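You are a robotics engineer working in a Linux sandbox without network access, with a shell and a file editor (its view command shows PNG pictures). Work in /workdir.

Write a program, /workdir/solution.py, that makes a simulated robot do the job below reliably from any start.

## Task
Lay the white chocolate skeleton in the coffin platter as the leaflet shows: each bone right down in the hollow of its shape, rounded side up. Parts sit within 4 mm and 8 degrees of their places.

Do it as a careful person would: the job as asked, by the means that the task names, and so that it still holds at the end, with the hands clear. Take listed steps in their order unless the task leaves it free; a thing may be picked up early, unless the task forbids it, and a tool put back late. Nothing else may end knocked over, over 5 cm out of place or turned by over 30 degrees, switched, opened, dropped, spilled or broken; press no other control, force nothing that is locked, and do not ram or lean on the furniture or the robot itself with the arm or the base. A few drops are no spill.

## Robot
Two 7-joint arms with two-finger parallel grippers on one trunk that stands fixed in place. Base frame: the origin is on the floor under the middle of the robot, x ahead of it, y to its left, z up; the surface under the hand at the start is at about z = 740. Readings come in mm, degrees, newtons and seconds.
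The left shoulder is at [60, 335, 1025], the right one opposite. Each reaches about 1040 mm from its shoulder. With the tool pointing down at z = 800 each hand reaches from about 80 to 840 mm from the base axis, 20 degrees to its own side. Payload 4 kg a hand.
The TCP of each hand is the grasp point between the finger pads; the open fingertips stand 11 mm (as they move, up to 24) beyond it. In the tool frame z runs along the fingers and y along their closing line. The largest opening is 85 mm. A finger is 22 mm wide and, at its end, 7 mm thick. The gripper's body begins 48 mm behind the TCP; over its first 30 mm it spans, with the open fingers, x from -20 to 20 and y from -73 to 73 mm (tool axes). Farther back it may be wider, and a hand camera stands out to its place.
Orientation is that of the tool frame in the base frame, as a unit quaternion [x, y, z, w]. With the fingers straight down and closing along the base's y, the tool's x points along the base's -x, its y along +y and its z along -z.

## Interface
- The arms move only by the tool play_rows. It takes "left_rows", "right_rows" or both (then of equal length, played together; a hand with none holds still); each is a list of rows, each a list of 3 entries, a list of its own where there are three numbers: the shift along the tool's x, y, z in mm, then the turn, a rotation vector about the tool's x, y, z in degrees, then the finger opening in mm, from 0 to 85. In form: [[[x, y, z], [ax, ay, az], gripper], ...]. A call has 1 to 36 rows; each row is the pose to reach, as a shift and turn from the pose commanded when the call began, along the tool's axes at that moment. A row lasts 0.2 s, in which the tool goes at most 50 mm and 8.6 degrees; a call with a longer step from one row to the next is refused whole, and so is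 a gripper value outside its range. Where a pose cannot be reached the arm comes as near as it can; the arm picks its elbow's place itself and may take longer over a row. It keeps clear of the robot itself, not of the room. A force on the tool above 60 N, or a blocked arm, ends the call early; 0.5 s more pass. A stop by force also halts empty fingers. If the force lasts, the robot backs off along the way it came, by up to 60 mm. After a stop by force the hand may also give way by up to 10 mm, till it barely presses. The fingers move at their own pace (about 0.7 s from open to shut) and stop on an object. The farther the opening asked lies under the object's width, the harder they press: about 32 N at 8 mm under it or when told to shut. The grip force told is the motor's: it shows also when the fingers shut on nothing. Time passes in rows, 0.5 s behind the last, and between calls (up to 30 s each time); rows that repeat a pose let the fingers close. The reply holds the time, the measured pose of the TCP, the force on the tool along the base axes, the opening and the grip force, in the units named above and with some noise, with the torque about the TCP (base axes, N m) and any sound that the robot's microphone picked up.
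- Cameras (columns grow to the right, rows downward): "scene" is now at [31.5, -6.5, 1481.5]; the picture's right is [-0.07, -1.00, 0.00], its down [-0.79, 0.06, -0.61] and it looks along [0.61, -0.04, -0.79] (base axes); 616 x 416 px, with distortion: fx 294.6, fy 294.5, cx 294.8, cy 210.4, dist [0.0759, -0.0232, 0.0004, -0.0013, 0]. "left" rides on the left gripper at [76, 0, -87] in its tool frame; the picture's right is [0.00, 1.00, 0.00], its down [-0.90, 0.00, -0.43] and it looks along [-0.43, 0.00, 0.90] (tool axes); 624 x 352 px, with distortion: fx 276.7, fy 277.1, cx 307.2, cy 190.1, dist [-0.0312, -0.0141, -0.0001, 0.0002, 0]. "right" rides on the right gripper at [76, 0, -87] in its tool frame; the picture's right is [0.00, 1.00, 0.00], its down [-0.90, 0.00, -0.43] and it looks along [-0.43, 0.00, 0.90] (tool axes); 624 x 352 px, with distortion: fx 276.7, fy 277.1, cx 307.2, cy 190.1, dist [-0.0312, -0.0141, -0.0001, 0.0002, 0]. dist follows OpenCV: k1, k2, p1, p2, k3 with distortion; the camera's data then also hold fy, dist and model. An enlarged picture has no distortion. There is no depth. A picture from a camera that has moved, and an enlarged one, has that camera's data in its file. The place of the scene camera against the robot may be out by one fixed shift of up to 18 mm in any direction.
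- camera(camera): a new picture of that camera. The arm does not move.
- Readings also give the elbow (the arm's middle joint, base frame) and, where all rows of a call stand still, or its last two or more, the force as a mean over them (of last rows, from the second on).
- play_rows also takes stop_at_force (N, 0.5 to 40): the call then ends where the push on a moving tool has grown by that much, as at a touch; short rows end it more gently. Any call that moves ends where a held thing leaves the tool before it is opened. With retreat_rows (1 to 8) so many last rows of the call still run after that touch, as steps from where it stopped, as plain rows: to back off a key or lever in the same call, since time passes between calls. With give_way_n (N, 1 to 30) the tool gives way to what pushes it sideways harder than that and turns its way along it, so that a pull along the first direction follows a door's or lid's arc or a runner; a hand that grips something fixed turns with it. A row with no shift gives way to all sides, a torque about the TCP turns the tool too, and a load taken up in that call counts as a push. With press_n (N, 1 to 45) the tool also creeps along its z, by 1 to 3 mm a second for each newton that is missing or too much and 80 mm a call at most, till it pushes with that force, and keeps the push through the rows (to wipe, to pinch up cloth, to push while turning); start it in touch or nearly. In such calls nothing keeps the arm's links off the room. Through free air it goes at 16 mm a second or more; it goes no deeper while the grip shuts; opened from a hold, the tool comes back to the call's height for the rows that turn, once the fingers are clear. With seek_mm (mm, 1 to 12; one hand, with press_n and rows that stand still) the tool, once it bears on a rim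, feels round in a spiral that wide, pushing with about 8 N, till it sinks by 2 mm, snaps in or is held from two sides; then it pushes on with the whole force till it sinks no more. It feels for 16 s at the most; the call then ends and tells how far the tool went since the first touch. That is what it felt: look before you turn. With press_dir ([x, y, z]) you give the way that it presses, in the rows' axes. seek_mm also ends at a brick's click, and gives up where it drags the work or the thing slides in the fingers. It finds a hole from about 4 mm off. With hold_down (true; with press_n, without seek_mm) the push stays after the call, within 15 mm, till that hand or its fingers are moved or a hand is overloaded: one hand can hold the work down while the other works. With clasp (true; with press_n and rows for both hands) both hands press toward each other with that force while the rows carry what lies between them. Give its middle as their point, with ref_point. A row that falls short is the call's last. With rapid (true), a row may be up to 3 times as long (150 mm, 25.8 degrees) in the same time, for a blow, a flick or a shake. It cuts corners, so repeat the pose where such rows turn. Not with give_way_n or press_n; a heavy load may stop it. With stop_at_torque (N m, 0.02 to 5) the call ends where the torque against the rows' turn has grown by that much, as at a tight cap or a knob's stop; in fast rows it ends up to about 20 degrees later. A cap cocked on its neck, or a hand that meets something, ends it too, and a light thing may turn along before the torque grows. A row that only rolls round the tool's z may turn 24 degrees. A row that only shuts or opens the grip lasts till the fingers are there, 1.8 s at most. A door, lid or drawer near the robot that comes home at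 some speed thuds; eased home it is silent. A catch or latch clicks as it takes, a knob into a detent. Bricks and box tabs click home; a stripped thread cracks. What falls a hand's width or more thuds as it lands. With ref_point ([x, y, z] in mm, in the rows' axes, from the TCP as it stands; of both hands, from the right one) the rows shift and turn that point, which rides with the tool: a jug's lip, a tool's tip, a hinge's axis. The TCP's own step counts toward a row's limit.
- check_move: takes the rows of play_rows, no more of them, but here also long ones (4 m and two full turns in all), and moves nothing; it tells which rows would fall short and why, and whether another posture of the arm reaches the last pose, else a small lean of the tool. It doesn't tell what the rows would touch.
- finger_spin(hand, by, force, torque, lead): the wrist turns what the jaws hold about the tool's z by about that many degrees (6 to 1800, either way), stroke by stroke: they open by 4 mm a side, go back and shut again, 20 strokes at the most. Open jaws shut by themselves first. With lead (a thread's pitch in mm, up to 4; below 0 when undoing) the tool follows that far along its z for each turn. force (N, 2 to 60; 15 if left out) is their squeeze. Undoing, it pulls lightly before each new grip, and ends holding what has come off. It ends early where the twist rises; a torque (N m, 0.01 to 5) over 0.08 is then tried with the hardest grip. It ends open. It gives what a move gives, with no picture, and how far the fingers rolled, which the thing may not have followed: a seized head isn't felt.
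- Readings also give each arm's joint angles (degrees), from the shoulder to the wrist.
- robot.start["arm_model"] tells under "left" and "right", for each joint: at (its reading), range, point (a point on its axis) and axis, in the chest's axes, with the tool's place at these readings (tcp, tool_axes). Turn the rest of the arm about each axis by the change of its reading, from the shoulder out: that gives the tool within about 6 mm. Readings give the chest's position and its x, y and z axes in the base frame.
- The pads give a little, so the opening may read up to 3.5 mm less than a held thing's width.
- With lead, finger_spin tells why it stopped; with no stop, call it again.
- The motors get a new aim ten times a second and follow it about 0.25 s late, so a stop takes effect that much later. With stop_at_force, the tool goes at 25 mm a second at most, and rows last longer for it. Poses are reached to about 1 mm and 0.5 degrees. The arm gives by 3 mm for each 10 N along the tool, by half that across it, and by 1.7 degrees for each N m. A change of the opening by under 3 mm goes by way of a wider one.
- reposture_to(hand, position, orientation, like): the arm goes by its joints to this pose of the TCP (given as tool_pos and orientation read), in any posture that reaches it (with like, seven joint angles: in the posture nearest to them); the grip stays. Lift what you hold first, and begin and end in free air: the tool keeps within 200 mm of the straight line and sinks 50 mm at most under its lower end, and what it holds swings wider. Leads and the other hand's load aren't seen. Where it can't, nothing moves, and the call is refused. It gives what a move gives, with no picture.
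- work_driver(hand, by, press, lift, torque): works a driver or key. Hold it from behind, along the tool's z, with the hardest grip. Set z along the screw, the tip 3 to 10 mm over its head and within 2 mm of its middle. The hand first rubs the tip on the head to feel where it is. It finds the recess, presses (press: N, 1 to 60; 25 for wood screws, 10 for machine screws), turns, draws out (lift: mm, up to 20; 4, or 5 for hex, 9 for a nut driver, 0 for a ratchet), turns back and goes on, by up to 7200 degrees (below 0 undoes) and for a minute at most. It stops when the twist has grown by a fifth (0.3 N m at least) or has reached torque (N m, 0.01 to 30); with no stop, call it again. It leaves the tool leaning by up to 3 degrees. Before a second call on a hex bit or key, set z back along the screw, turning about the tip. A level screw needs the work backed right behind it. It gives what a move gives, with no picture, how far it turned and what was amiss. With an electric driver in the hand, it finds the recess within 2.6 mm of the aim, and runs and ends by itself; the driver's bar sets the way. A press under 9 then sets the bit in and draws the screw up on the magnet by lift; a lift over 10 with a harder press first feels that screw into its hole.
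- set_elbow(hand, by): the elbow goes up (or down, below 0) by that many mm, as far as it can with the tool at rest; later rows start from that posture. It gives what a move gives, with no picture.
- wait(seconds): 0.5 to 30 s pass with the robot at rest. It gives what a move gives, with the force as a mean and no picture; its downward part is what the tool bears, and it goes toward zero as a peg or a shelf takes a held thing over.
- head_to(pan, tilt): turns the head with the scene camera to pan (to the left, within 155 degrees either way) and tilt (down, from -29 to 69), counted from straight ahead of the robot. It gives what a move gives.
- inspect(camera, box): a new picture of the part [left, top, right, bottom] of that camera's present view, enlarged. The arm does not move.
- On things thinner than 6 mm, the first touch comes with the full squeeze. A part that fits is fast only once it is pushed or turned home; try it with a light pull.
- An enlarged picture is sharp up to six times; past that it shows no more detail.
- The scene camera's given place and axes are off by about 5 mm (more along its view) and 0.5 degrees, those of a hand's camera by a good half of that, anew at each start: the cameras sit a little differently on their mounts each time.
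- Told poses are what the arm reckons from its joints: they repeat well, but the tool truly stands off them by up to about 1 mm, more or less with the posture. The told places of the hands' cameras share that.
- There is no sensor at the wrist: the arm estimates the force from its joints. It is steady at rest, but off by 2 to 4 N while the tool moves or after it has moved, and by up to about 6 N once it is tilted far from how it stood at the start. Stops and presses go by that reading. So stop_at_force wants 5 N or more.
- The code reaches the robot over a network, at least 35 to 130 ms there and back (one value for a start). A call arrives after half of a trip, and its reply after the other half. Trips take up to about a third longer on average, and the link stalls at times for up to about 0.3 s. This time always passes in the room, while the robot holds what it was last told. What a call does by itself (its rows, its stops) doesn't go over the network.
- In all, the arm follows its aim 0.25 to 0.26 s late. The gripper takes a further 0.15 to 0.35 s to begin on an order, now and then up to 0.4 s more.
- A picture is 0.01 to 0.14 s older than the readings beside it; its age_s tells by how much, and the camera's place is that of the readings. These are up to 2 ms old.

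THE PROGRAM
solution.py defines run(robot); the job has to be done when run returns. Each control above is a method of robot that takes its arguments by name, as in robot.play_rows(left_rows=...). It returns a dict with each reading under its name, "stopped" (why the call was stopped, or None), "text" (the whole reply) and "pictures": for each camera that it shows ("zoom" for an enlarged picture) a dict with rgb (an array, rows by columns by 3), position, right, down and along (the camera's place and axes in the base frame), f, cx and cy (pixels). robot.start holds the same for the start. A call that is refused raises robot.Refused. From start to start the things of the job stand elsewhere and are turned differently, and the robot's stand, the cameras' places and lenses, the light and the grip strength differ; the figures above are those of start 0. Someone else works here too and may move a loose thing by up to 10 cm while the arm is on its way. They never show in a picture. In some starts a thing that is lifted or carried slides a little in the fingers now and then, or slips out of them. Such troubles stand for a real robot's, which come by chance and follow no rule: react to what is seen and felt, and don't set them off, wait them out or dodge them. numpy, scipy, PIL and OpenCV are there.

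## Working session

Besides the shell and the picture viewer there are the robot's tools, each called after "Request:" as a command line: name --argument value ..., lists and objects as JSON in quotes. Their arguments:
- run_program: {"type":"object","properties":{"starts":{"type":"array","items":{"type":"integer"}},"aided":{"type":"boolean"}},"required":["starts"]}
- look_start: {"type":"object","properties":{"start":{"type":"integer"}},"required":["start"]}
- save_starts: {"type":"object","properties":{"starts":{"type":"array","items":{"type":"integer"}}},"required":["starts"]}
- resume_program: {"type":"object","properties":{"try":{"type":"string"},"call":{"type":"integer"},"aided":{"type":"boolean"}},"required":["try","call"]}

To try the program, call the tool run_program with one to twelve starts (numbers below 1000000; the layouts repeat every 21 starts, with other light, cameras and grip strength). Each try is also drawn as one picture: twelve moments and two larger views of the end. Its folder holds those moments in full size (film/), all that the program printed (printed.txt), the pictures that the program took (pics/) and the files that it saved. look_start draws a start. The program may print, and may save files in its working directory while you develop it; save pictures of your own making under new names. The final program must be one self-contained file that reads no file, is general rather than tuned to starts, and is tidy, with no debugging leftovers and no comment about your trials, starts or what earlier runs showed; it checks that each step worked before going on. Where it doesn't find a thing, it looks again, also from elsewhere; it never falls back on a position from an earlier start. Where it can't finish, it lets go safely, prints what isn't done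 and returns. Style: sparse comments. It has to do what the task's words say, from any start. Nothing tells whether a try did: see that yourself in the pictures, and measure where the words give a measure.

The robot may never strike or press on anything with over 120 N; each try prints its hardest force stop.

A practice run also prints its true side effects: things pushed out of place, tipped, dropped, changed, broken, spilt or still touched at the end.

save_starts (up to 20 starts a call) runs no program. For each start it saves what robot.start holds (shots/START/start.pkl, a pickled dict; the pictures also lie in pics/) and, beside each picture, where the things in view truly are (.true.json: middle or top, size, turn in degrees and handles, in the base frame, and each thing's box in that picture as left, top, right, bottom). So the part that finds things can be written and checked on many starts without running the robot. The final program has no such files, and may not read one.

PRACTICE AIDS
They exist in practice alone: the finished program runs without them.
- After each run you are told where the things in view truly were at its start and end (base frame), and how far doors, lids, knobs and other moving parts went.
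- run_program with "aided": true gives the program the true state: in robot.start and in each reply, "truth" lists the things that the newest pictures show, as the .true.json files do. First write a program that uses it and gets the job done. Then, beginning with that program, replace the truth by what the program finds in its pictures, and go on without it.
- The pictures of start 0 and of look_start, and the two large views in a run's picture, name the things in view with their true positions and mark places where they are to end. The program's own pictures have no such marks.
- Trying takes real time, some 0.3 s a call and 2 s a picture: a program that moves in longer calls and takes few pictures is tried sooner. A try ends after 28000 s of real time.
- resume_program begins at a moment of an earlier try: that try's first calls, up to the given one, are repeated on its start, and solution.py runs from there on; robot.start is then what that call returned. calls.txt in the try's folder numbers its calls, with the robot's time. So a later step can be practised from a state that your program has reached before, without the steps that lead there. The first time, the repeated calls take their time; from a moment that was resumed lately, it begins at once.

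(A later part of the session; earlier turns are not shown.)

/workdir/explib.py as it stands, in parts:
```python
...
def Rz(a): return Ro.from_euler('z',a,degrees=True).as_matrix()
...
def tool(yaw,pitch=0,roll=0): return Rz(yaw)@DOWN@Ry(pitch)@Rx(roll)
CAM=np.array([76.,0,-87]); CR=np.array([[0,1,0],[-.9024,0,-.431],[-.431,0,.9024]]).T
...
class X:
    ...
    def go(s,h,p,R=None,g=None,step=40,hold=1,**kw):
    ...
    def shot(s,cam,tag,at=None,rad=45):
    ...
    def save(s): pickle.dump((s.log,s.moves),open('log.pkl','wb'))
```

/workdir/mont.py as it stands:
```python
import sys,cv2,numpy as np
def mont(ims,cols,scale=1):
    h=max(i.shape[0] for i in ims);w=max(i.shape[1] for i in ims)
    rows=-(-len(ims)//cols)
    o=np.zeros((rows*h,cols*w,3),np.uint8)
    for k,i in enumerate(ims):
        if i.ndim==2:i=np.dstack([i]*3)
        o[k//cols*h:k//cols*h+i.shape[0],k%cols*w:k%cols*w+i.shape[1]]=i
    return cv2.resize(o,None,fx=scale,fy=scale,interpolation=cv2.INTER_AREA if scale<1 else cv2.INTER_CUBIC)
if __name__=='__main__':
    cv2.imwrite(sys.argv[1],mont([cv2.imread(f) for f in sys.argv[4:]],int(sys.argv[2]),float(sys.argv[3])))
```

View /workdir/pics/a.png

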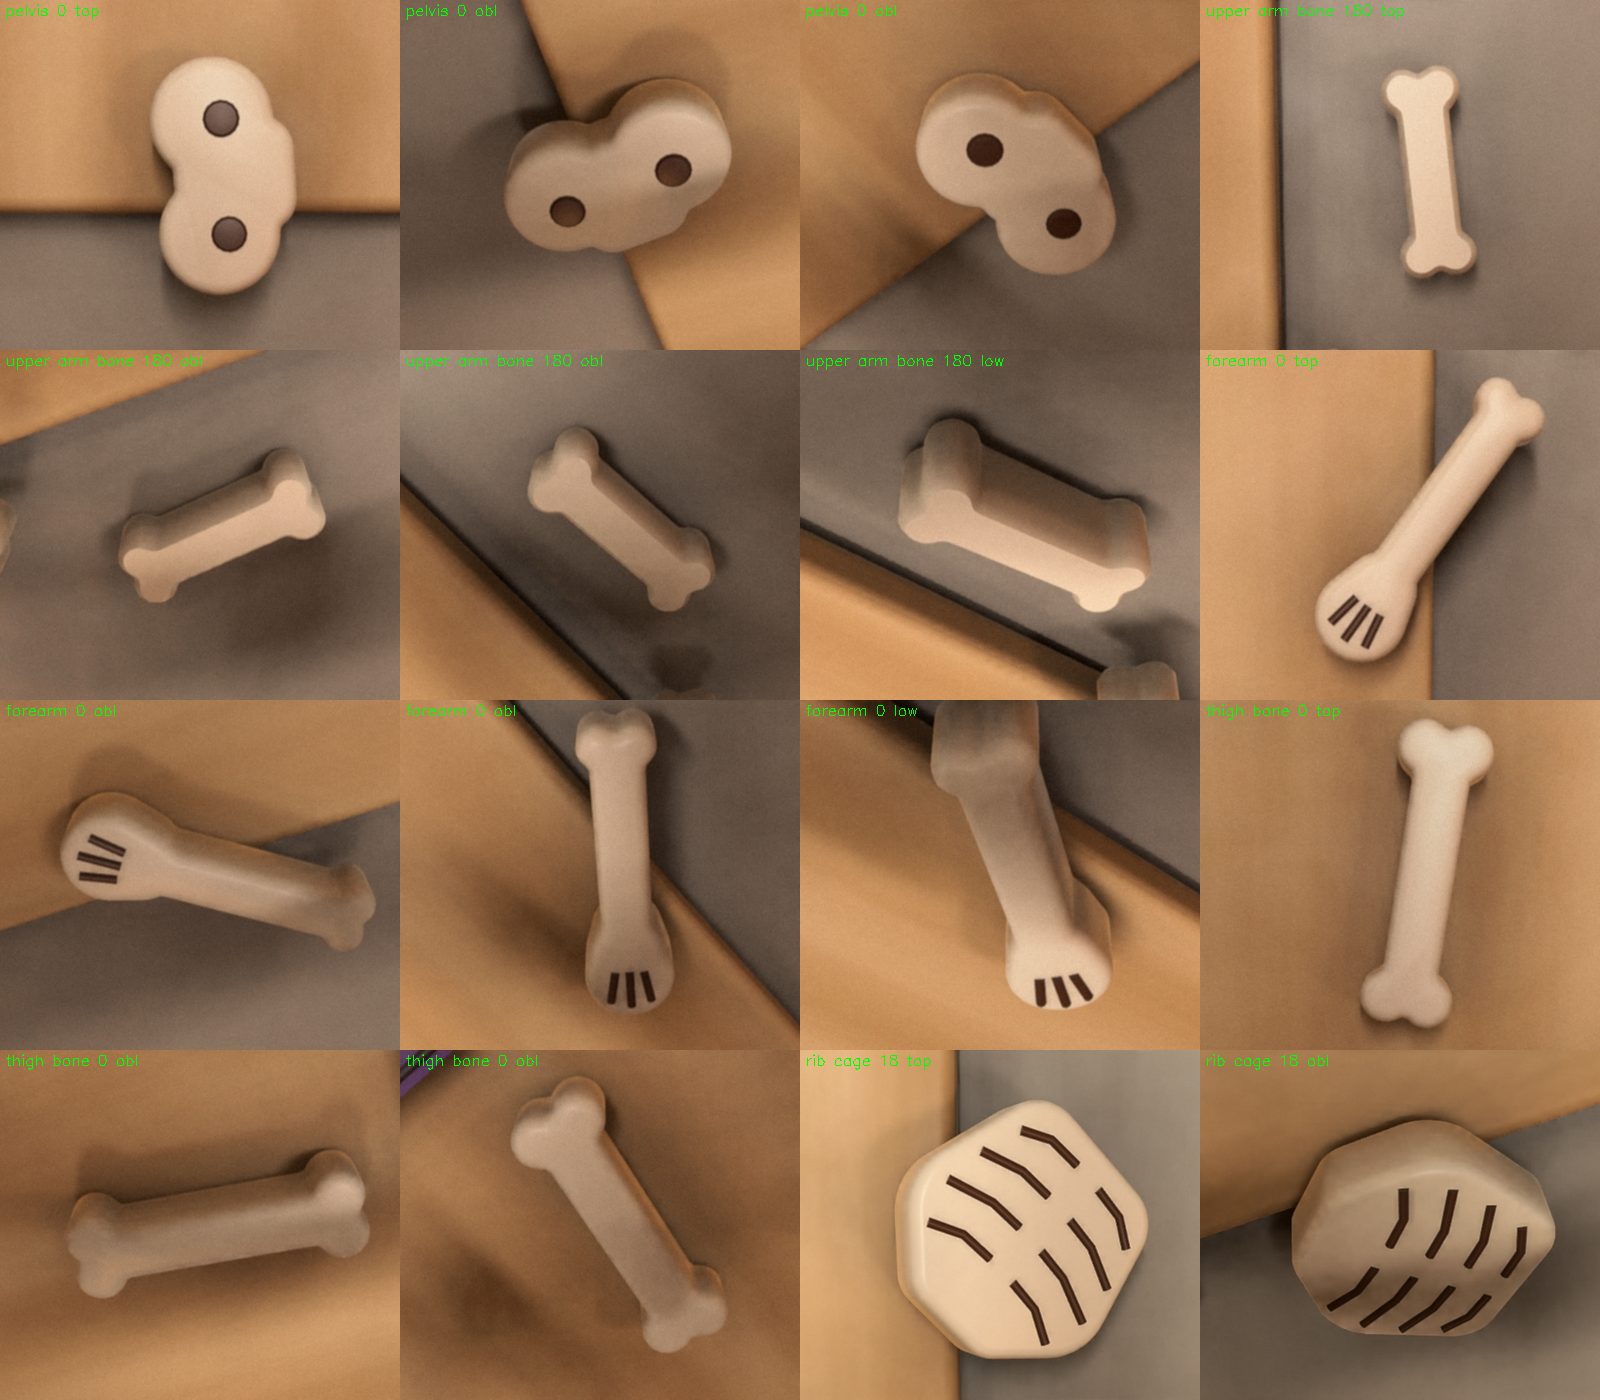

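View /workdir/pics/b.png

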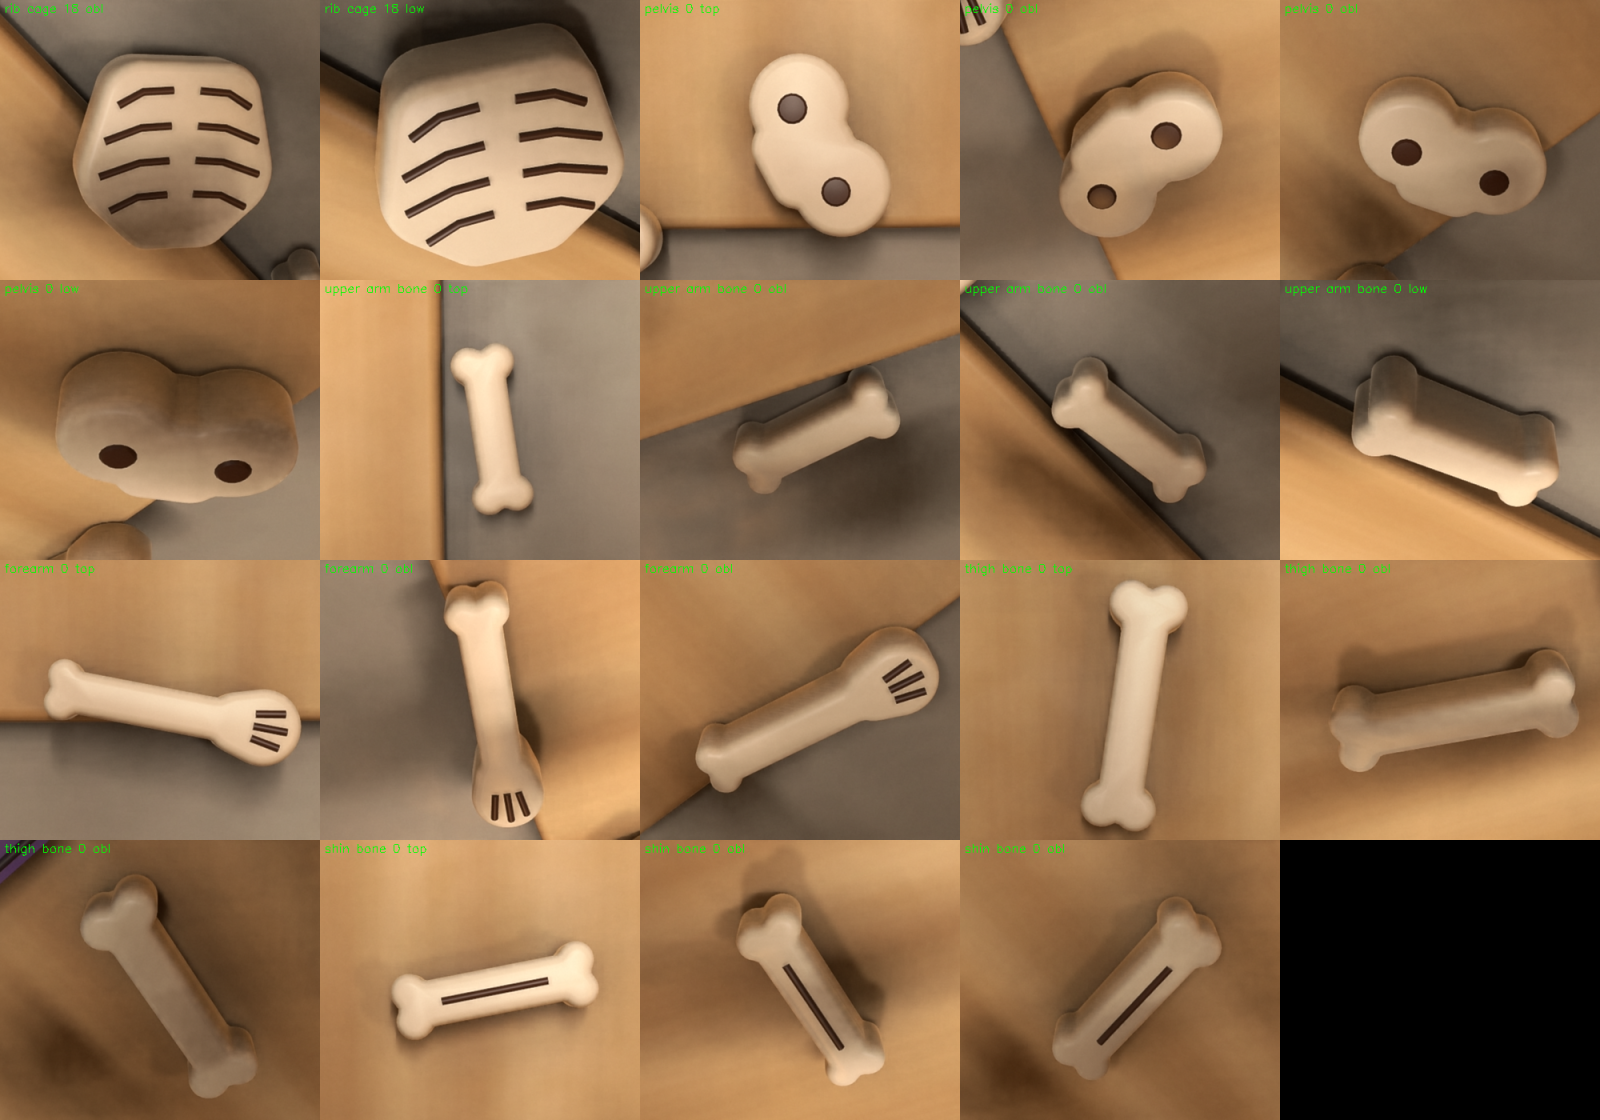

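```bash
cd /workdir; cat explib.py > solution.py; cat >> solution.py <<'E'
def run(robot):
    x=X(robot); T=robot.start['truth']; t0=time.time()
    x.go('left',[330,480,1000],tool(-90)); x.go('right',[330,-480,1000],tool(90))
    x.shot('scene','all')
    c=np.array(T[0]['centre'])
    for y in (-300,0,300): x.shot('scene','part',[650,c[1]+y,750],200)
    x.shot('scene','leaf',[900,c[1],850],220)
    for t in sorted(T,key=lambda t:t['centre'][0]):
        if 'chocolate' not in t['name']: continue
        c=np.array(t['centre']); h='left' if c[1]>0 else 'right'; sg=1 if h=='left' else -1
        az=np.degrees(np.arctan2(c[1]-335*sg,c[0]-60)); far=np.hypot(c[1]-335*sg,c[0]-60)
        e=Rz(az)[:,0]; back=max(0,far-700,c[0]-760)
        for k,(u,v,yaw) in enumerate(((0,0,0),(-60,-90,30),(-60,90,-30))):
            R=tool(az+yaw,15 if k==0 else 25); C=c+[0,0,220]+Rz(az)@[u-back,v,0]
            x.go(h,C-R@CAM,R); x.shot(h,(t,'top' if k==0 else 'obl'),c,42)
    x.go('left',[330,480,1000],tool(-90)); x.go('right',[330,-480,1000],tool(90))
    c=np.array(T[0]['centre'])
    for h,sg in (('left',1),('right',-1)):
        for yaw in (-120,-30,60):
            R=tool(yaw*sg,10); x.go(h,c+[-80,80*sg,240]-R@CAM,R); x.shot(h,(T[0],'full'))
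        x.go(h,[330,480*sg,1000],tool(-90*sg))
    x.save(); print(time.time()-t0)
E
python3 - <<'E'
import pickle,cv2
from mont import mont
L,M=pickle.load(open(f'runs/005_start16/log.pkl','rb'))
ims=[e['pic']['rgb'][:,:,::-1] for e in L if e['cam']=='left' and 'choc' not in e['tag'][0]['name']]
cv2.imwrite('pics/a.png',mont(ims,3,.85))
E
```

```text
(no output)
```

View /workdir/pics/a.png

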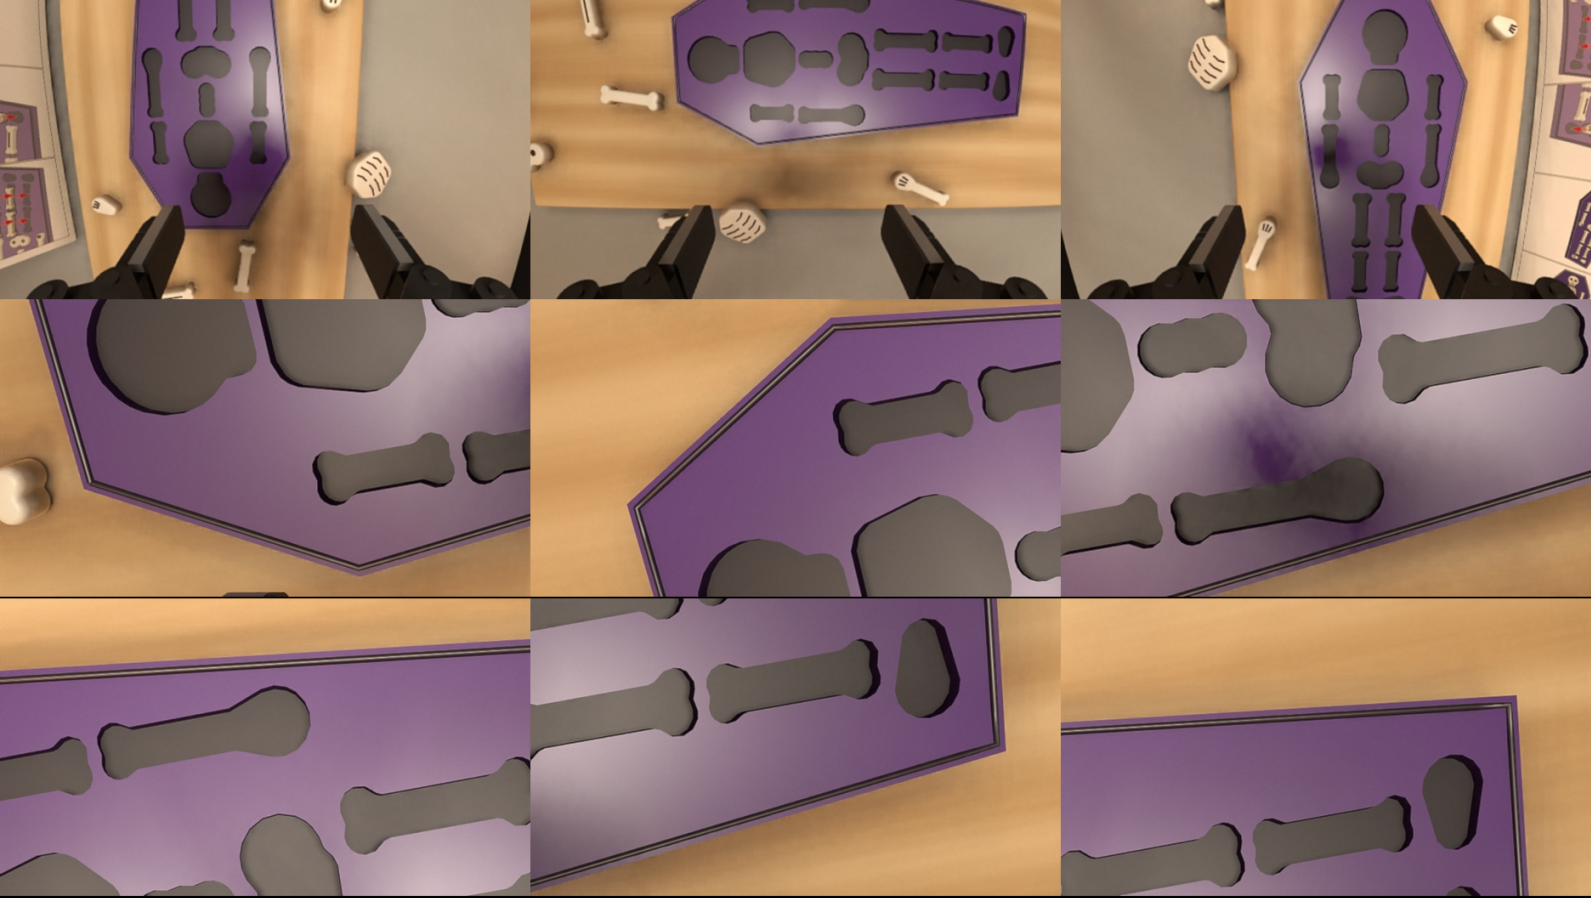

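Request:
run_program --starts '[5,19,11]' --aided true

```text
start 5: the program crashed; ended at 91 s after 75 calls; force stops 0; side effects: none; picture: runs/006_start5/film.png
truly, at the start (base frame, mm): coffin platter middle [700.0, 6.0, 759.0], turned -90.0 degrees; chocolate skull middle [515.0, -60.0, 755.0], turned 173.0 degrees; chocolate rib cage middle [875.0, 271.0, 757.0], turned 26.0 degrees; chocolate spine middle [853.0, -14.0, 760.0], turned -127.0 degrees; chocolate pelvis middle [499.0, 126.0, 748.0], turned -7.0 degrees; chocolate upper arm bone middle [561.0, 113.0, 760.0], turned 21.0 degrees; chocolate upper arm bone middle [774.0, -376.0, 760.0], turned -134.0 degrees; chocolate forearm middle [535.0, 47.0, 760.0], turned 14.0 degrees; chocolate forearm middle [738.0, 431.0, 748.0], turned -4.0 degrees; chocolate thigh bone middle [889.0, -258.0, 748.0], turned -84.0 degrees; chocolate thigh bone middle [688.0, 237.0, 760.0], turned -45.0 degrees; chocolate shin bone middle [786.0, 305.0, 760.0], turned -50.0 degrees; chocolate shin bone middle [637.0, -303.0, 760.0], turned 29.0 degrees; chocolate foot middle [664.0, 409.0, 754.0], turned 119.0 degrees; chocolate foot middle [730.0, -400.0, 748.0], turned -163.0 degrees
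truly, at the end (base frame, mm): coffin platter middle [700.0, 6.0, 759.0], turned -90.0 degrees; chocolate skull middle [515.0, -60.0, 755.0], turned 173.0 degrees; chocolate rib cage middle [875.0, 271.0, 757.0], turned 26.0 degrees; chocolate spine middle [853.0, -14.0, 760.0], turned -127.0 degrees; chocolate pelvis middle [499.0, 126.0, 748.0], turned -7.0 degrees; chocolate upper arm bone middle [561.0, 113.0, 760.0], turned 21.0 degrees; chocolate upper arm bone middle [774.0, -376.0, 760.0], turned -134.0 degrees; chocolate forearm middle [535.0, 47.0, 760.0], turned 14.0 degrees; chocolate forearm middle [738.0, 431.0, 748.0], turned -4.0 degrees; chocolate thigh bone middle [889.0, -258.0, 748.0], turned -84.0 degrees; chocolate thigh bone middle [688.0, 237.0, 760.0], turned -45.0 degrees; chocolate shin bone middle [786.0, 305.0, 760.0], turned -50.0 degrees; chocolate shin bone middle [637.0, -303.0, 760.0], turned 29.0 degrees; chocolate foot middle [664.0, 409.0, 754.0], turned 119.0 degrees; chocolate foot middle [730.0, -400.0, 748.0], turned -163.0 degrees; bone board middle [700.0, 8.0, 746.0], turned -90.0 degrees
Traceback (most recent call last):
  File "solution.py", line 66, in run
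    x.go(h,C-R@CAM,R); x.shot(h,(t,'top' if k==0 else 'obl'),c,42)
                       ~~~~~~^^^^^^^^^^^^^^^^^^^^^^^^^^^^^^^^^^^^^
  File "solution.py", line 49, in shot
    r=s.r.inspect(camera=cam,box=[int(max(0,u-d*W/H)),int(max(0,v-d)),int(min(W,u+d*W/H)),int(min(H,v+d))]); pic=r['pictures']['zoom']
Refused: -34 is not a number from 0 to 352

start 19: the program ran to its end; ended at 160 s after 109 calls; force stops 0; side effects: none; picture: runs/006_start19/film.png
truly, at the start (base frame, mm): coffin platter middle [650.0, -44.0, 759.0], turned -90.0 degrees; chocolate skull middle [735.0, -451.0, 754.0], turned -13.0 degrees; chocolate rib cage middle [542.0, 202.0, 760.0], turned 17.0 degrees; chocolate spine middle [476.0, -375.0, 755.0], turned -2.0 degrees; chocolate pelvis middle [526.0, 348.0, 760.0], turned 139.0 degrees; chocolate upper arm bone middle [451.0, 136.0, 748.0], turned 110.0 degrees; chocolate upper arm bone middle [836.0, -350.0, 748.0], turned -50.0 degrees; chocolate forearm middle [586.0, -344.0, 760.0], turned 11.0 degrees; chocolate forearm middle [460.0, 196.0, 755.0], turned 24.0 degrees; chocolate thigh bone middle [776.0, -283.0, 760.0], turned 160.0 degrees; chocolate thigh bone middle [614.0, 190.0, 760.0], turned -99.0 degrees; chocolate shin bone middle [745.0, 283.0, 760.0], turned 169.0 degrees; chocolate shin bone middle [575.0, -414.0, 760.0], turned 154.0 degrees; chocolate foot middle [473.0, 42.0, 748.0], turned -98.0 degrees; chocolate foot middle [654.0, -457.0, 748.0], turned 76.0 degrees; bone board middle [650.0, -42.0, 746.0], turned -90.0 degrees
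truly, at the end (base frame, mm): coffin platter middle [650.0, -44.0, 759.0], turned -90.0 degrees; chocolate skull middle [735.0, -451.0, 754.0], turned -13.0 degrees; chocolate rib cage middle [542.0, 202.0, 760.0], turned 17.0 degrees; chocolate spine middle [476.0, -375.0, 755.0], turned -2.0 degrees; chocolate pelvis middle [526.0, 348.0, 760.0], turned 139.0 degrees; chocolate upper arm bone middle [451.0, 136.0, 748.0], turned 110.0 degrees; chocolate upper arm bone middle [836.0, -350.0, 748.0], turned -50.0 degrees; chocolate forearm middle [586.0, -344.0, 760.0], turned 11.0 degrees; chocolate forearm middle [460.0, 196.0, 755.0], turned 24.0 degrees; chocolate thigh bone middle [776.0, -283.0, 760.0], turned 160.0 degrees; chocolate thigh bone middle [614.0, 190.0, 760.0], turned -99.0 degrees; chocolate shin bone middle [745.0, 283.0, 760.0], turned 169.0 degrees; chocolate shin bone middle [575.0, -414.0, 760.0], turned 154.0 degrees; chocolate foot middle [473.0, 42.0, 748.0], turned -98.0 degrees; chocolate foot middle [654.0, -457.0, 748.0], turned 76.0 degrees
102.71235060691833

start 11: the program ran to its end; ended at 153 s after 109 calls; force stops 0; side effects: none; picture: runs/006_start11/film.png
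truly, at the start (base frame, mm): coffin platter middle [650.0, -44.0, 759.0], turned -90.0 degrees; chocolate skull middle [665.0, -403.0, 760.0], turned 136.0 degrees; chocolate rib cage middle [474.0, 237.0, 757.0], turned 47.0 degrees; chocolate spine middle [805.0, -135.0, 760.0], turned 55.0 degrees; chocolate pelvis middle [709.0, 380.0, 748.0], turned -103.0 degrees; chocolate upper arm bone middle [450.0, 124.0, 748.0], turned -89.0 degrees; chocolate upper arm bone middle [771.0, -443.0, 756.0], turned -103.0 degrees; chocolate forearm middle [487.0, -206.0, 760.0], turned -150.0 degrees; chocolate forearm middle [526.0, 90.0, 760.0], turned -80.0 degrees; chocolate thigh bone middle [793.0, -336.0, 760.0], turned -45.0 degrees; chocolate thigh bone middle [644.0, 192.0, 760.0], turned 64.0 degrees; chocolate shin bone middle [743.0, 222.0, 760.0], turned 38.0 degrees; chocolate shin bone middle [591.0, -414.0, 760.0], turned -15.0 degrees; chocolate foot middle [577.0, 326.0, 760.0], turned 59.0 degrees; chocolate foot middle [443.0, -292.0, 748.0], turned -174.0 degrees; bone board middle [650.0, -42.0, 746.0], turned -90.0 degrees
truly, at the end (base frame, mm): coffin platter middle [650.0, -44.0, 759.0], turned -90.0 degrees; chocolate skull middle [665.0, -403.0, 760.0], turned 136.0 degrees; chocolate rib cage middle [474.0, 237.0, 757.0], turned 47.0 degrees; chocolate spine middle [805.0, -135.0, 760.0], turned 55.0 degrees; chocolate pelvis middle [709.0, 380.0, 748.0], turned -103.0 degrees; chocolate upper arm bone middle [450.0, 124.0, 748.0], turned -89.0 degrees; chocolate upper arm bone middle [771.0, -443.0, 756.0], turned -103.0 degrees; chocolate forearm middle [487.0, -206.0, 760.0], turned -150.0 degrees; chocolate forearm middle [526.0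, 90.0, 760.0], turned -80.0 degrees; chocolate thigh bone middle [793.0, -336.0, 760.0], turned -45.0 degrees; chocolate thigh bone middle [644.0, 192.0, 760.0], turned 64.0 degrees; chocolate shin bone middle [743.0, 222.0, 760.0], turned 38.0 degrees; chocolate shin bone middle [591.0, -414.0, 760.0], turned -15.0 degrees; chocolate foot middle [577.0, 326.0, 760.0], turned 59.0 degrees; chocolate foot middle [443.0, -292.0, 748.0], turned -174.0 degrees
95.62900805473328
```

```bash
cd /workdir; python3 - <<'E'
import pickle,cv2
from mont import mont
ims=[];sc=[]
for r in ('006_start19','006_start11'):
    L,M=pickle.load(open(f'runs/{r}/log.pkl','rb'))
    for e in L:
        if e['cam']=='scene': sc.append(e['pic']['rgb'][:,:,::-1])
        elif 'choc' in e['tag'][0]['name'] and (e['tag'][1]=='top' or e['tag'][0]['tilt']>=90 ):
            i=e['pic']['rgb'][:,137:487,::-1].copy(); cv2.putText(i,f"{e['tag'][0]['name'][10:]} {e['tag'][0]['tilt']} {e['tag'][1]}",(5,20),0,.7,(0,255,0),2); ims.append(i)
print(len(ims))
cv2.imwrite('pics/a.png',mont(ims,6,.7)); cv2.imwrite('pics/b.png',mont(sc[:6],3,.85))
E
awk '{print}' runs/006_start19/dbg.txt | cut -c1-150 | head -50 | tail -22
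```

```text
34
left go [555.9 314.8 869. ] err [ 0.5  0.7 -0.5] [-0.1 -0.1 -0. ] [-47.3, 44.0, -56.8, 108.7, 35.1, 29.9, 21.1] [0.1, -0.2, 0.4] 85.1 0.1 81.2
right go [ 604.1 -446.8  864.3] err [-0.9 -1.2  0.8] [-0.4  0.2  0.4] [0.6, 35.2, 19.7, 97.3, -20.5, 35.3, 17.6] [1.2, -0.4, -1.3] 85.1 0.1 83.4
right go [ 546.6 -543.2  857. ] err [ 0.7 -0.1  0.3] [ 0.1  0.2 -0.3] [-43.4, 34.9, -11.9, 104.2, -28.0, 28.8, 76.5] [1.5, 0.2, 1.0] 85.1 0.1 85.5
right go [ 589.3 -335.4  857. ] err [ 0.5  0.4 -0.2] [ 0.   0.1 -0.1] [43.8, 42.2, 51.5, 106.7, -29.5, 28.2, -23.2] [0.6, 0.4, -0.8] 85.1 0.1 88.6
right go [ 684.8 -442.4  870.3] err [-0.7 -0.8 -0.2] [ 0.2 -0.3  0.1] [4.0, 44.6, 26.7, 78.9, -27.0, 47.4, 19.9] [1.0, -0.4, -0.2] 85.1 0.0 90.8
right go [ 630.5 -540.7  863. ] err [0.3 0.1 0.7] [-0.3  0.  -0.1] [-27.6, 40.4, 3.5, 89.5, -35.1, 38.7, 75.9] [1.8, 0.3, 1.1] 85.1 0.1 93.0
right go [ 666.4 -331.6  863. ] err [-0.4  1.1  0.3] [ 0.  -0.1  0. ] [38.6, 48.9, 51.9, 91.1, -32.3, 37.8, -21.6] [-0.7, -0.1, -1.5] 85.1 0.1 96.2
left go [694.3 286.9 876.3] err [-0.3 -0.7 -0.2] [-0.2 -0.  -0.3] [-12.1, 46.4, -29.8, 77.1, 29.4, 48.5, -20.0] [1.1, 0.7, 0.6] 85.1 0.0 98.7
left go [649.4 183.9 869. ] err [ 0.5  1.2 -0.2] [-0.1  0.2  0.1] [18.9, 40.1, -6.9, 89.4, 38.1, 39.8, -76.6] [-0.4, -0.1, 0.9] 85.1 0.1 100.8
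left go [665.5 395.4 869. ] err [-0.8 -0.2 -0.4] [-0.1 -0.4 -0.1] [-44.0, 52.3, -53.1, 87.1, 35.2, 40.2, 21.3] [0.1, 0.7, 0.7] 85.1 0.0 104.0
right go [ 707.4 -288.   876.3] err [ 0.8 -0.6 -0.8] [-0.1  0.1  0.2] [18.6, 46.2, 28.8, 75.4, -28.2, 49.7, 19.7] [0.1, 0.1, 0.2] 85.1 0.1 106.5
right go [ 678.3 -396.4  869. ] err [-0.3  0.7  0.6] [ 0.1 -0.1 -0.1] [-11.1, 41.5, 7.3, 85.8, -36.8, 42.4, 75.6] [0.9, -0.3, 0.4] 85.1 0.1 108.7
right go [ 662.9 -184.9  869. ] err [ 0.2 -0.2  0.2] [ 0.2 -0.2  0. ] [51.0, 49.5, 51.9, 87.9, -32.3, 39.8, -21.6] [1.8, -1.0, 0.2] 85.1 0.0 111.8
right go [ 709.  -347.5  864.3] err [ 0.1 -0.3  0.7] [-0.1 -0.1  0.3] [15.3, 47.7, 32.6, 76.1, -32.7, 49.7, 22.5] [0.5, 0.2, 0.0] 85.1 0.1 113.8
right go [ 670.  -452.9  857. ] err [-0.2 -0.3  0.2] [-0.2  0.1 -0.3] [-15.6, 42.4, 8.6, 86.8, -39.5, 40.9, 78.4] [-0.7, -1.2, -0.2] 85.1 0.1 116.0
right go [ 674.1 -240.8  857. ] err [0.4 0.4 0.5] [ 0.   0.  -0.1] [46.5, 51.4, 53.4, 88.4, -35.7, 39.3, -19.3] [1.6, 0.6, -1.4] 85.1 0.1 119.0
left go [ 330.  480. 1000.] err [ 0.3  0.8 -1.2] [-0.   0.2  0.2] [-94.0, 32.0, -94.9, 110.5, 32.9, 75.2, 79.1] [-0.1, -1.5, 0.4] 85.1 0.1 122.3
right go [ 330. -480. 1000.] err [-0.4  1.3  0.4] [0.2 0.3 0.1] [6.4, 3.0, 38.1, 113.0, -2.3, 64.8, 122.5] [1.2, 1.1, -0.4] 85.1 0.1 126.9
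left go [599.9  87.7 900.1] err [-0.3  0.5 -0.4] [ 0.1 -0.3  0. ] [-5.2, 60.8, -64.5, 62.9, 43.2, 80.5, 72.5] [-0.9, -0.3, 1.3] 85.1 0.0 130.5
left go [518.3  65.9 900.1] err [0.2 0.4 0.9] [-0.2  0.2 -0.1] [3.5, 38.2, -42.5, 92.8, 33.8, 51.1, -27.3] [-0.2, 0.4, 1.2] 85.1 0.0 134.0
left go [540.1 -15.7 900.1] err [ 0.1 -1.  -0.4] [0.  0.2 0.1] [34.6, 47.5, -13.6, 63.5, 20.8, 73.5, -110.7] [-0.1, 0.2, 1.0] 85.1 0.1 137.7
left go [ 330.  480. 1000.] err [-0.6  0.5  0.2] [-0.2  0.1 -0.1] [-93.6, 33.4, -96.4, 110.4, 34.1, 76.7, 76.9] [-0.7, -0.3, 0.0] 85.1 0.0 143.6
```

View /workdir/pics/a.png

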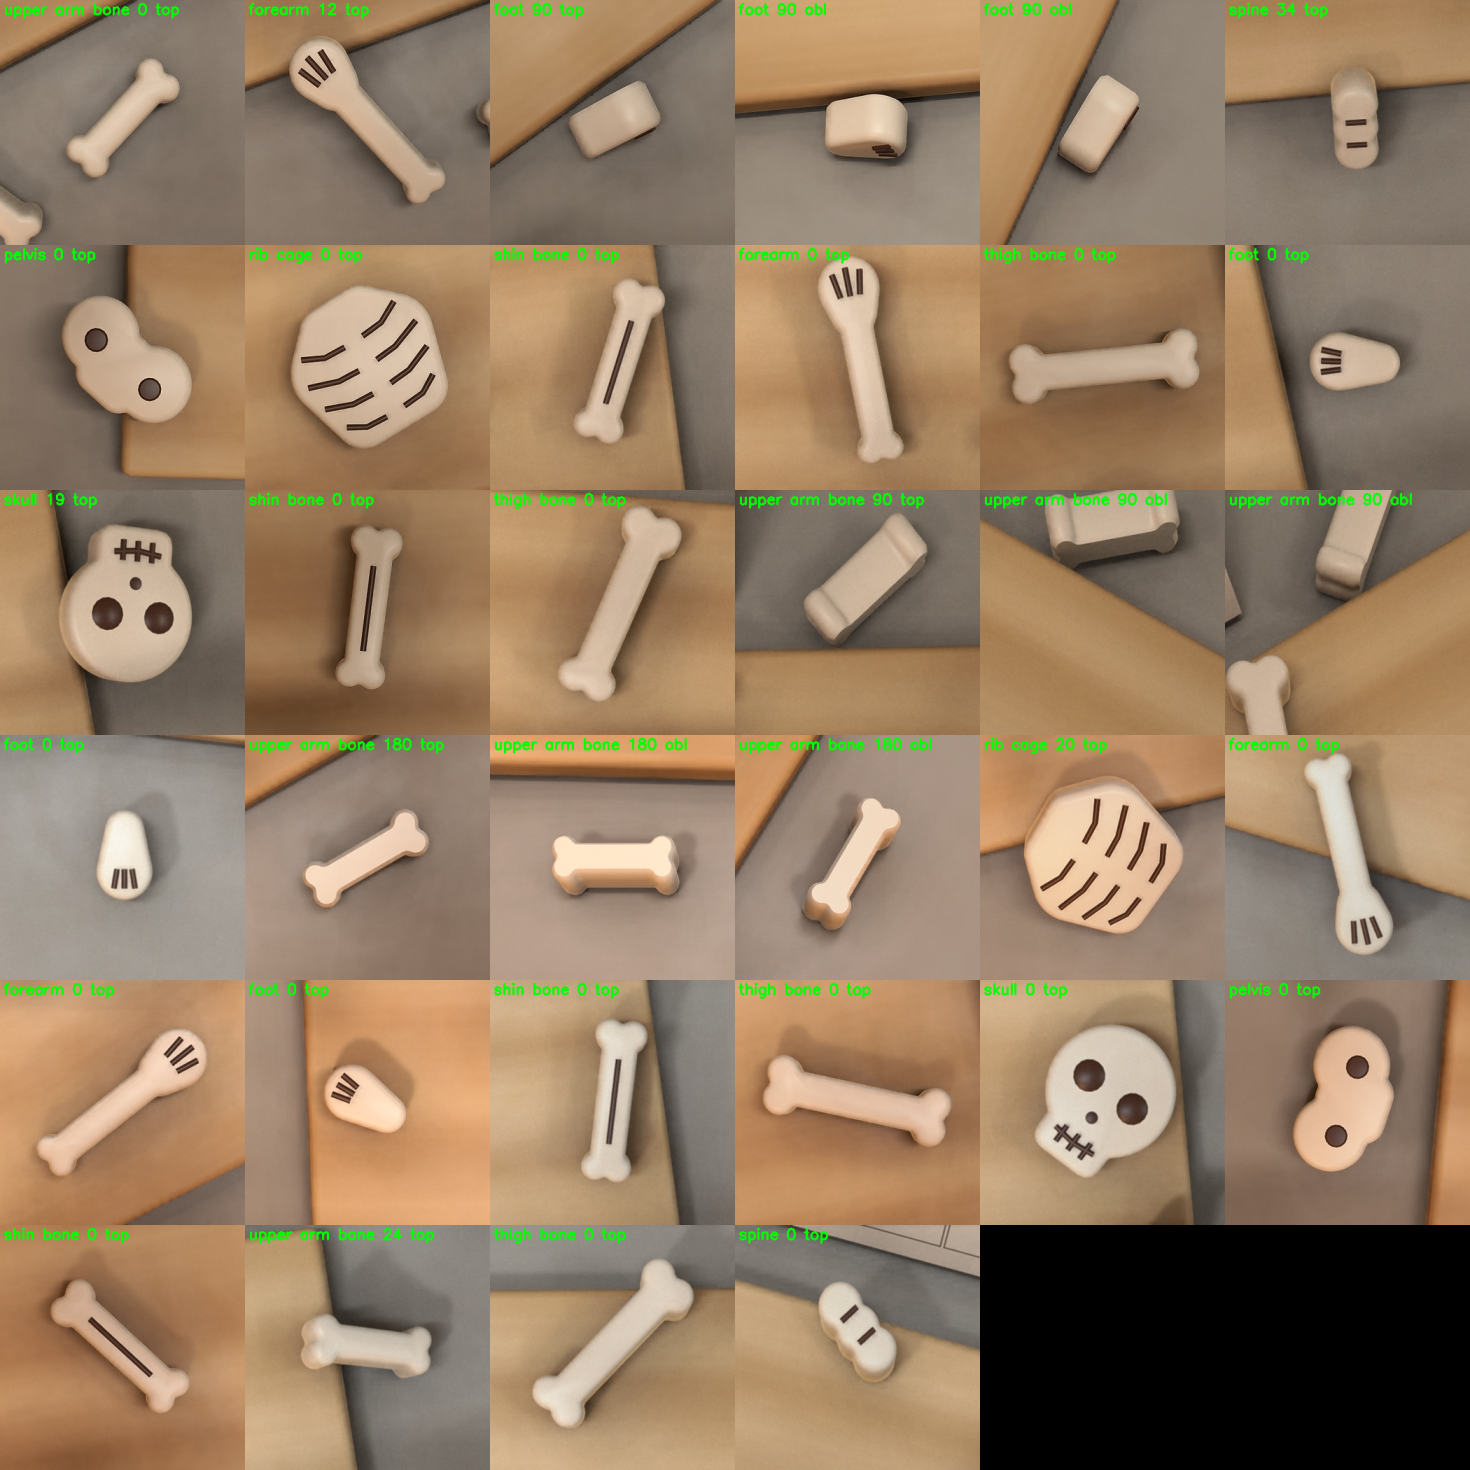

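View /workdir/pics/b.png

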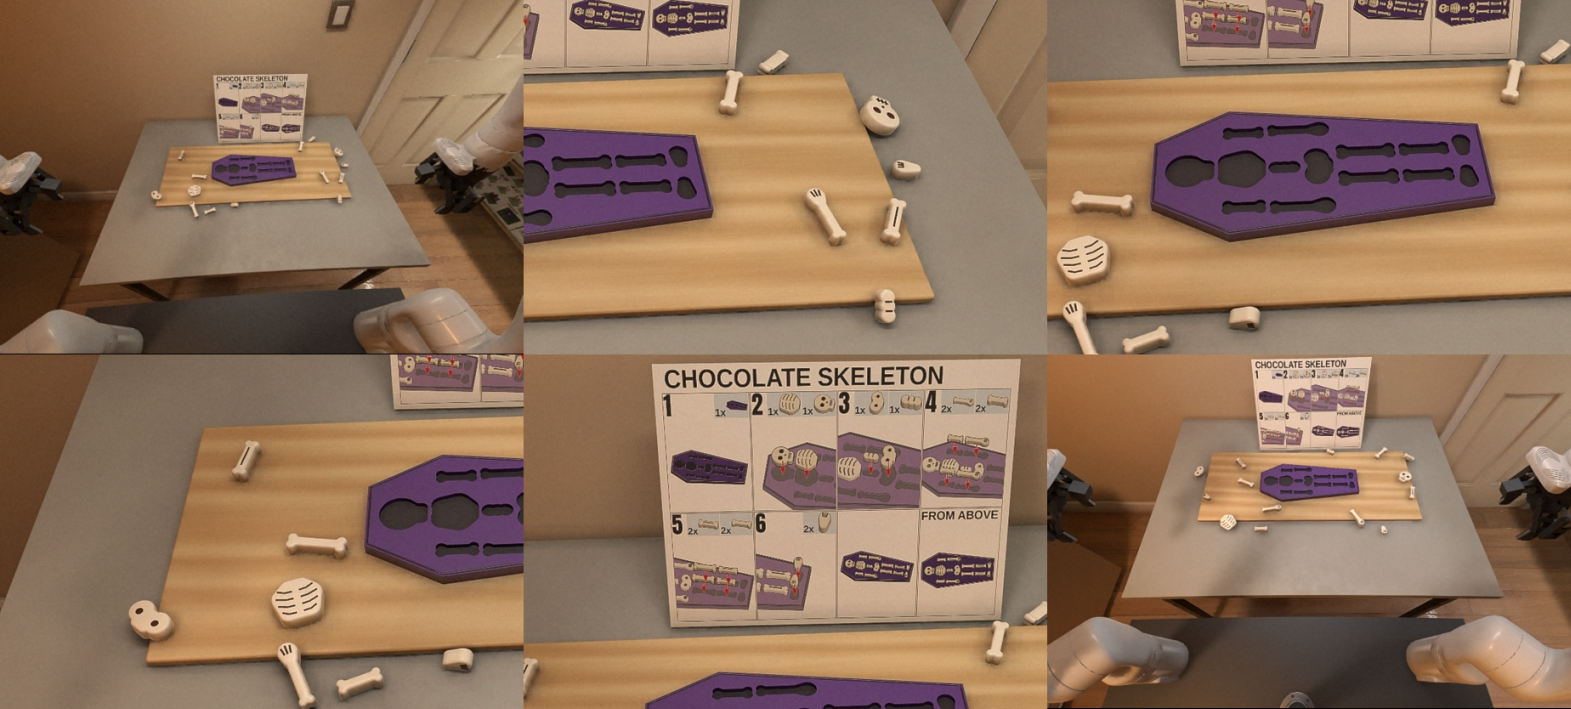

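```bash
cd /workdir; cat > dev.py <<'E'
import pickle,cv2,numpy as np
from mont import mont
from explib import Rz
def proj(p,P):
    M=np.array([p['right'],p['down'],p['along']]); q=(P-p['position'])@M.T
    x=q[...,0]/q[...,2]; y=q[...,1]/q[...,2]
    if 'dist' in p:
        k1,k2,p1,p2,k3=p['dist']; r=x*x+y*y; g=1+k1*r+k2*r*r+k3*r**3
        x,y=x*g+2*p1*x*y+p2*(r+2*x*x),y*g+p1*(r+2*y*y)+2*p2*x*y
    return np.stack([p['cx']+p['f']*x,p['cy']+p.get('fy',p['f'])*y],-1)
def rect(p,c,yaw,hx,hy,s):
    X,Y=np.meshgrid(np.arange(-hx*s,hx*s+1)/s,-np.arange(-hy*s,hy*s+1)/s)
    P=np.stack([X,Y,0*X],-1)@Rz(yaw).T+c
    return cv2.remap(p['rgb'][:,:,::-1],proj(p,P).astype('f4'),None,cv2.INTER_CUBIC)
def grid(i,hx,hy,s,st=5):
    o=i.copy()
    for x in range(-(hx//st)*st,hx+1,st): cv2.line(o,((x+hx)*s,0),((x+hx)*s,9999),(255,0,0) if x==0 else (0,160,0),1)
    for x in range(-(hy//st)*st,hy+1,st): cv2.line(o,(0,(x+hy)*s),(9999,(x+hy)*s),(255,0,0) if x==0 else (0,160,0),1)
    return cv2.addWeighted(i,.65,o,.35,0)
E
python3 - <<'E'
from dev import *
ims={}
for r in ('006_start11','006_start19','005_start16'):
    L,M=pickle.load(open(f'runs/{r}/log.pkl','rb'))
    for e in L:
        if e['cam']!='scene' and 'choc' in e['tag'][0]['name'] and e['tag'][1]=='top' and e['tag'][0]['tilt']==0 and e['tag'][0]['name'] not in ims:
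            t=e['tag'][0]; ims[t['name']]=grid(rect(e['pic'],np.array(t['centre'])+[0,0,5.5],t['yaw'],38,30,7),38,30,7)
cv2.imwrite('pics/a.png',mont(list(ims.values()),3))
L,M=pickle.load(open(f'runs/005_start16/log.pkl','rb'))
acc=0;w=0
for e in L:
    if e['cam']!='scene' and e['tag'][1]=='zoom':
        i=rect(e['pic'],np.array([650,-44,766.]),-90,195,100,4).astype(float); m=cv2.erode((i.sum(2)>0).astype('u1'),np.ones((5,5)))[...,None]; acc=acc+i*m; w=w+m
cv2.imwrite('pics/b.png',grid((acc/np.maximum(w,1)).astype('u1'),195,100,4,10))
E
```

```text
(no output)
```

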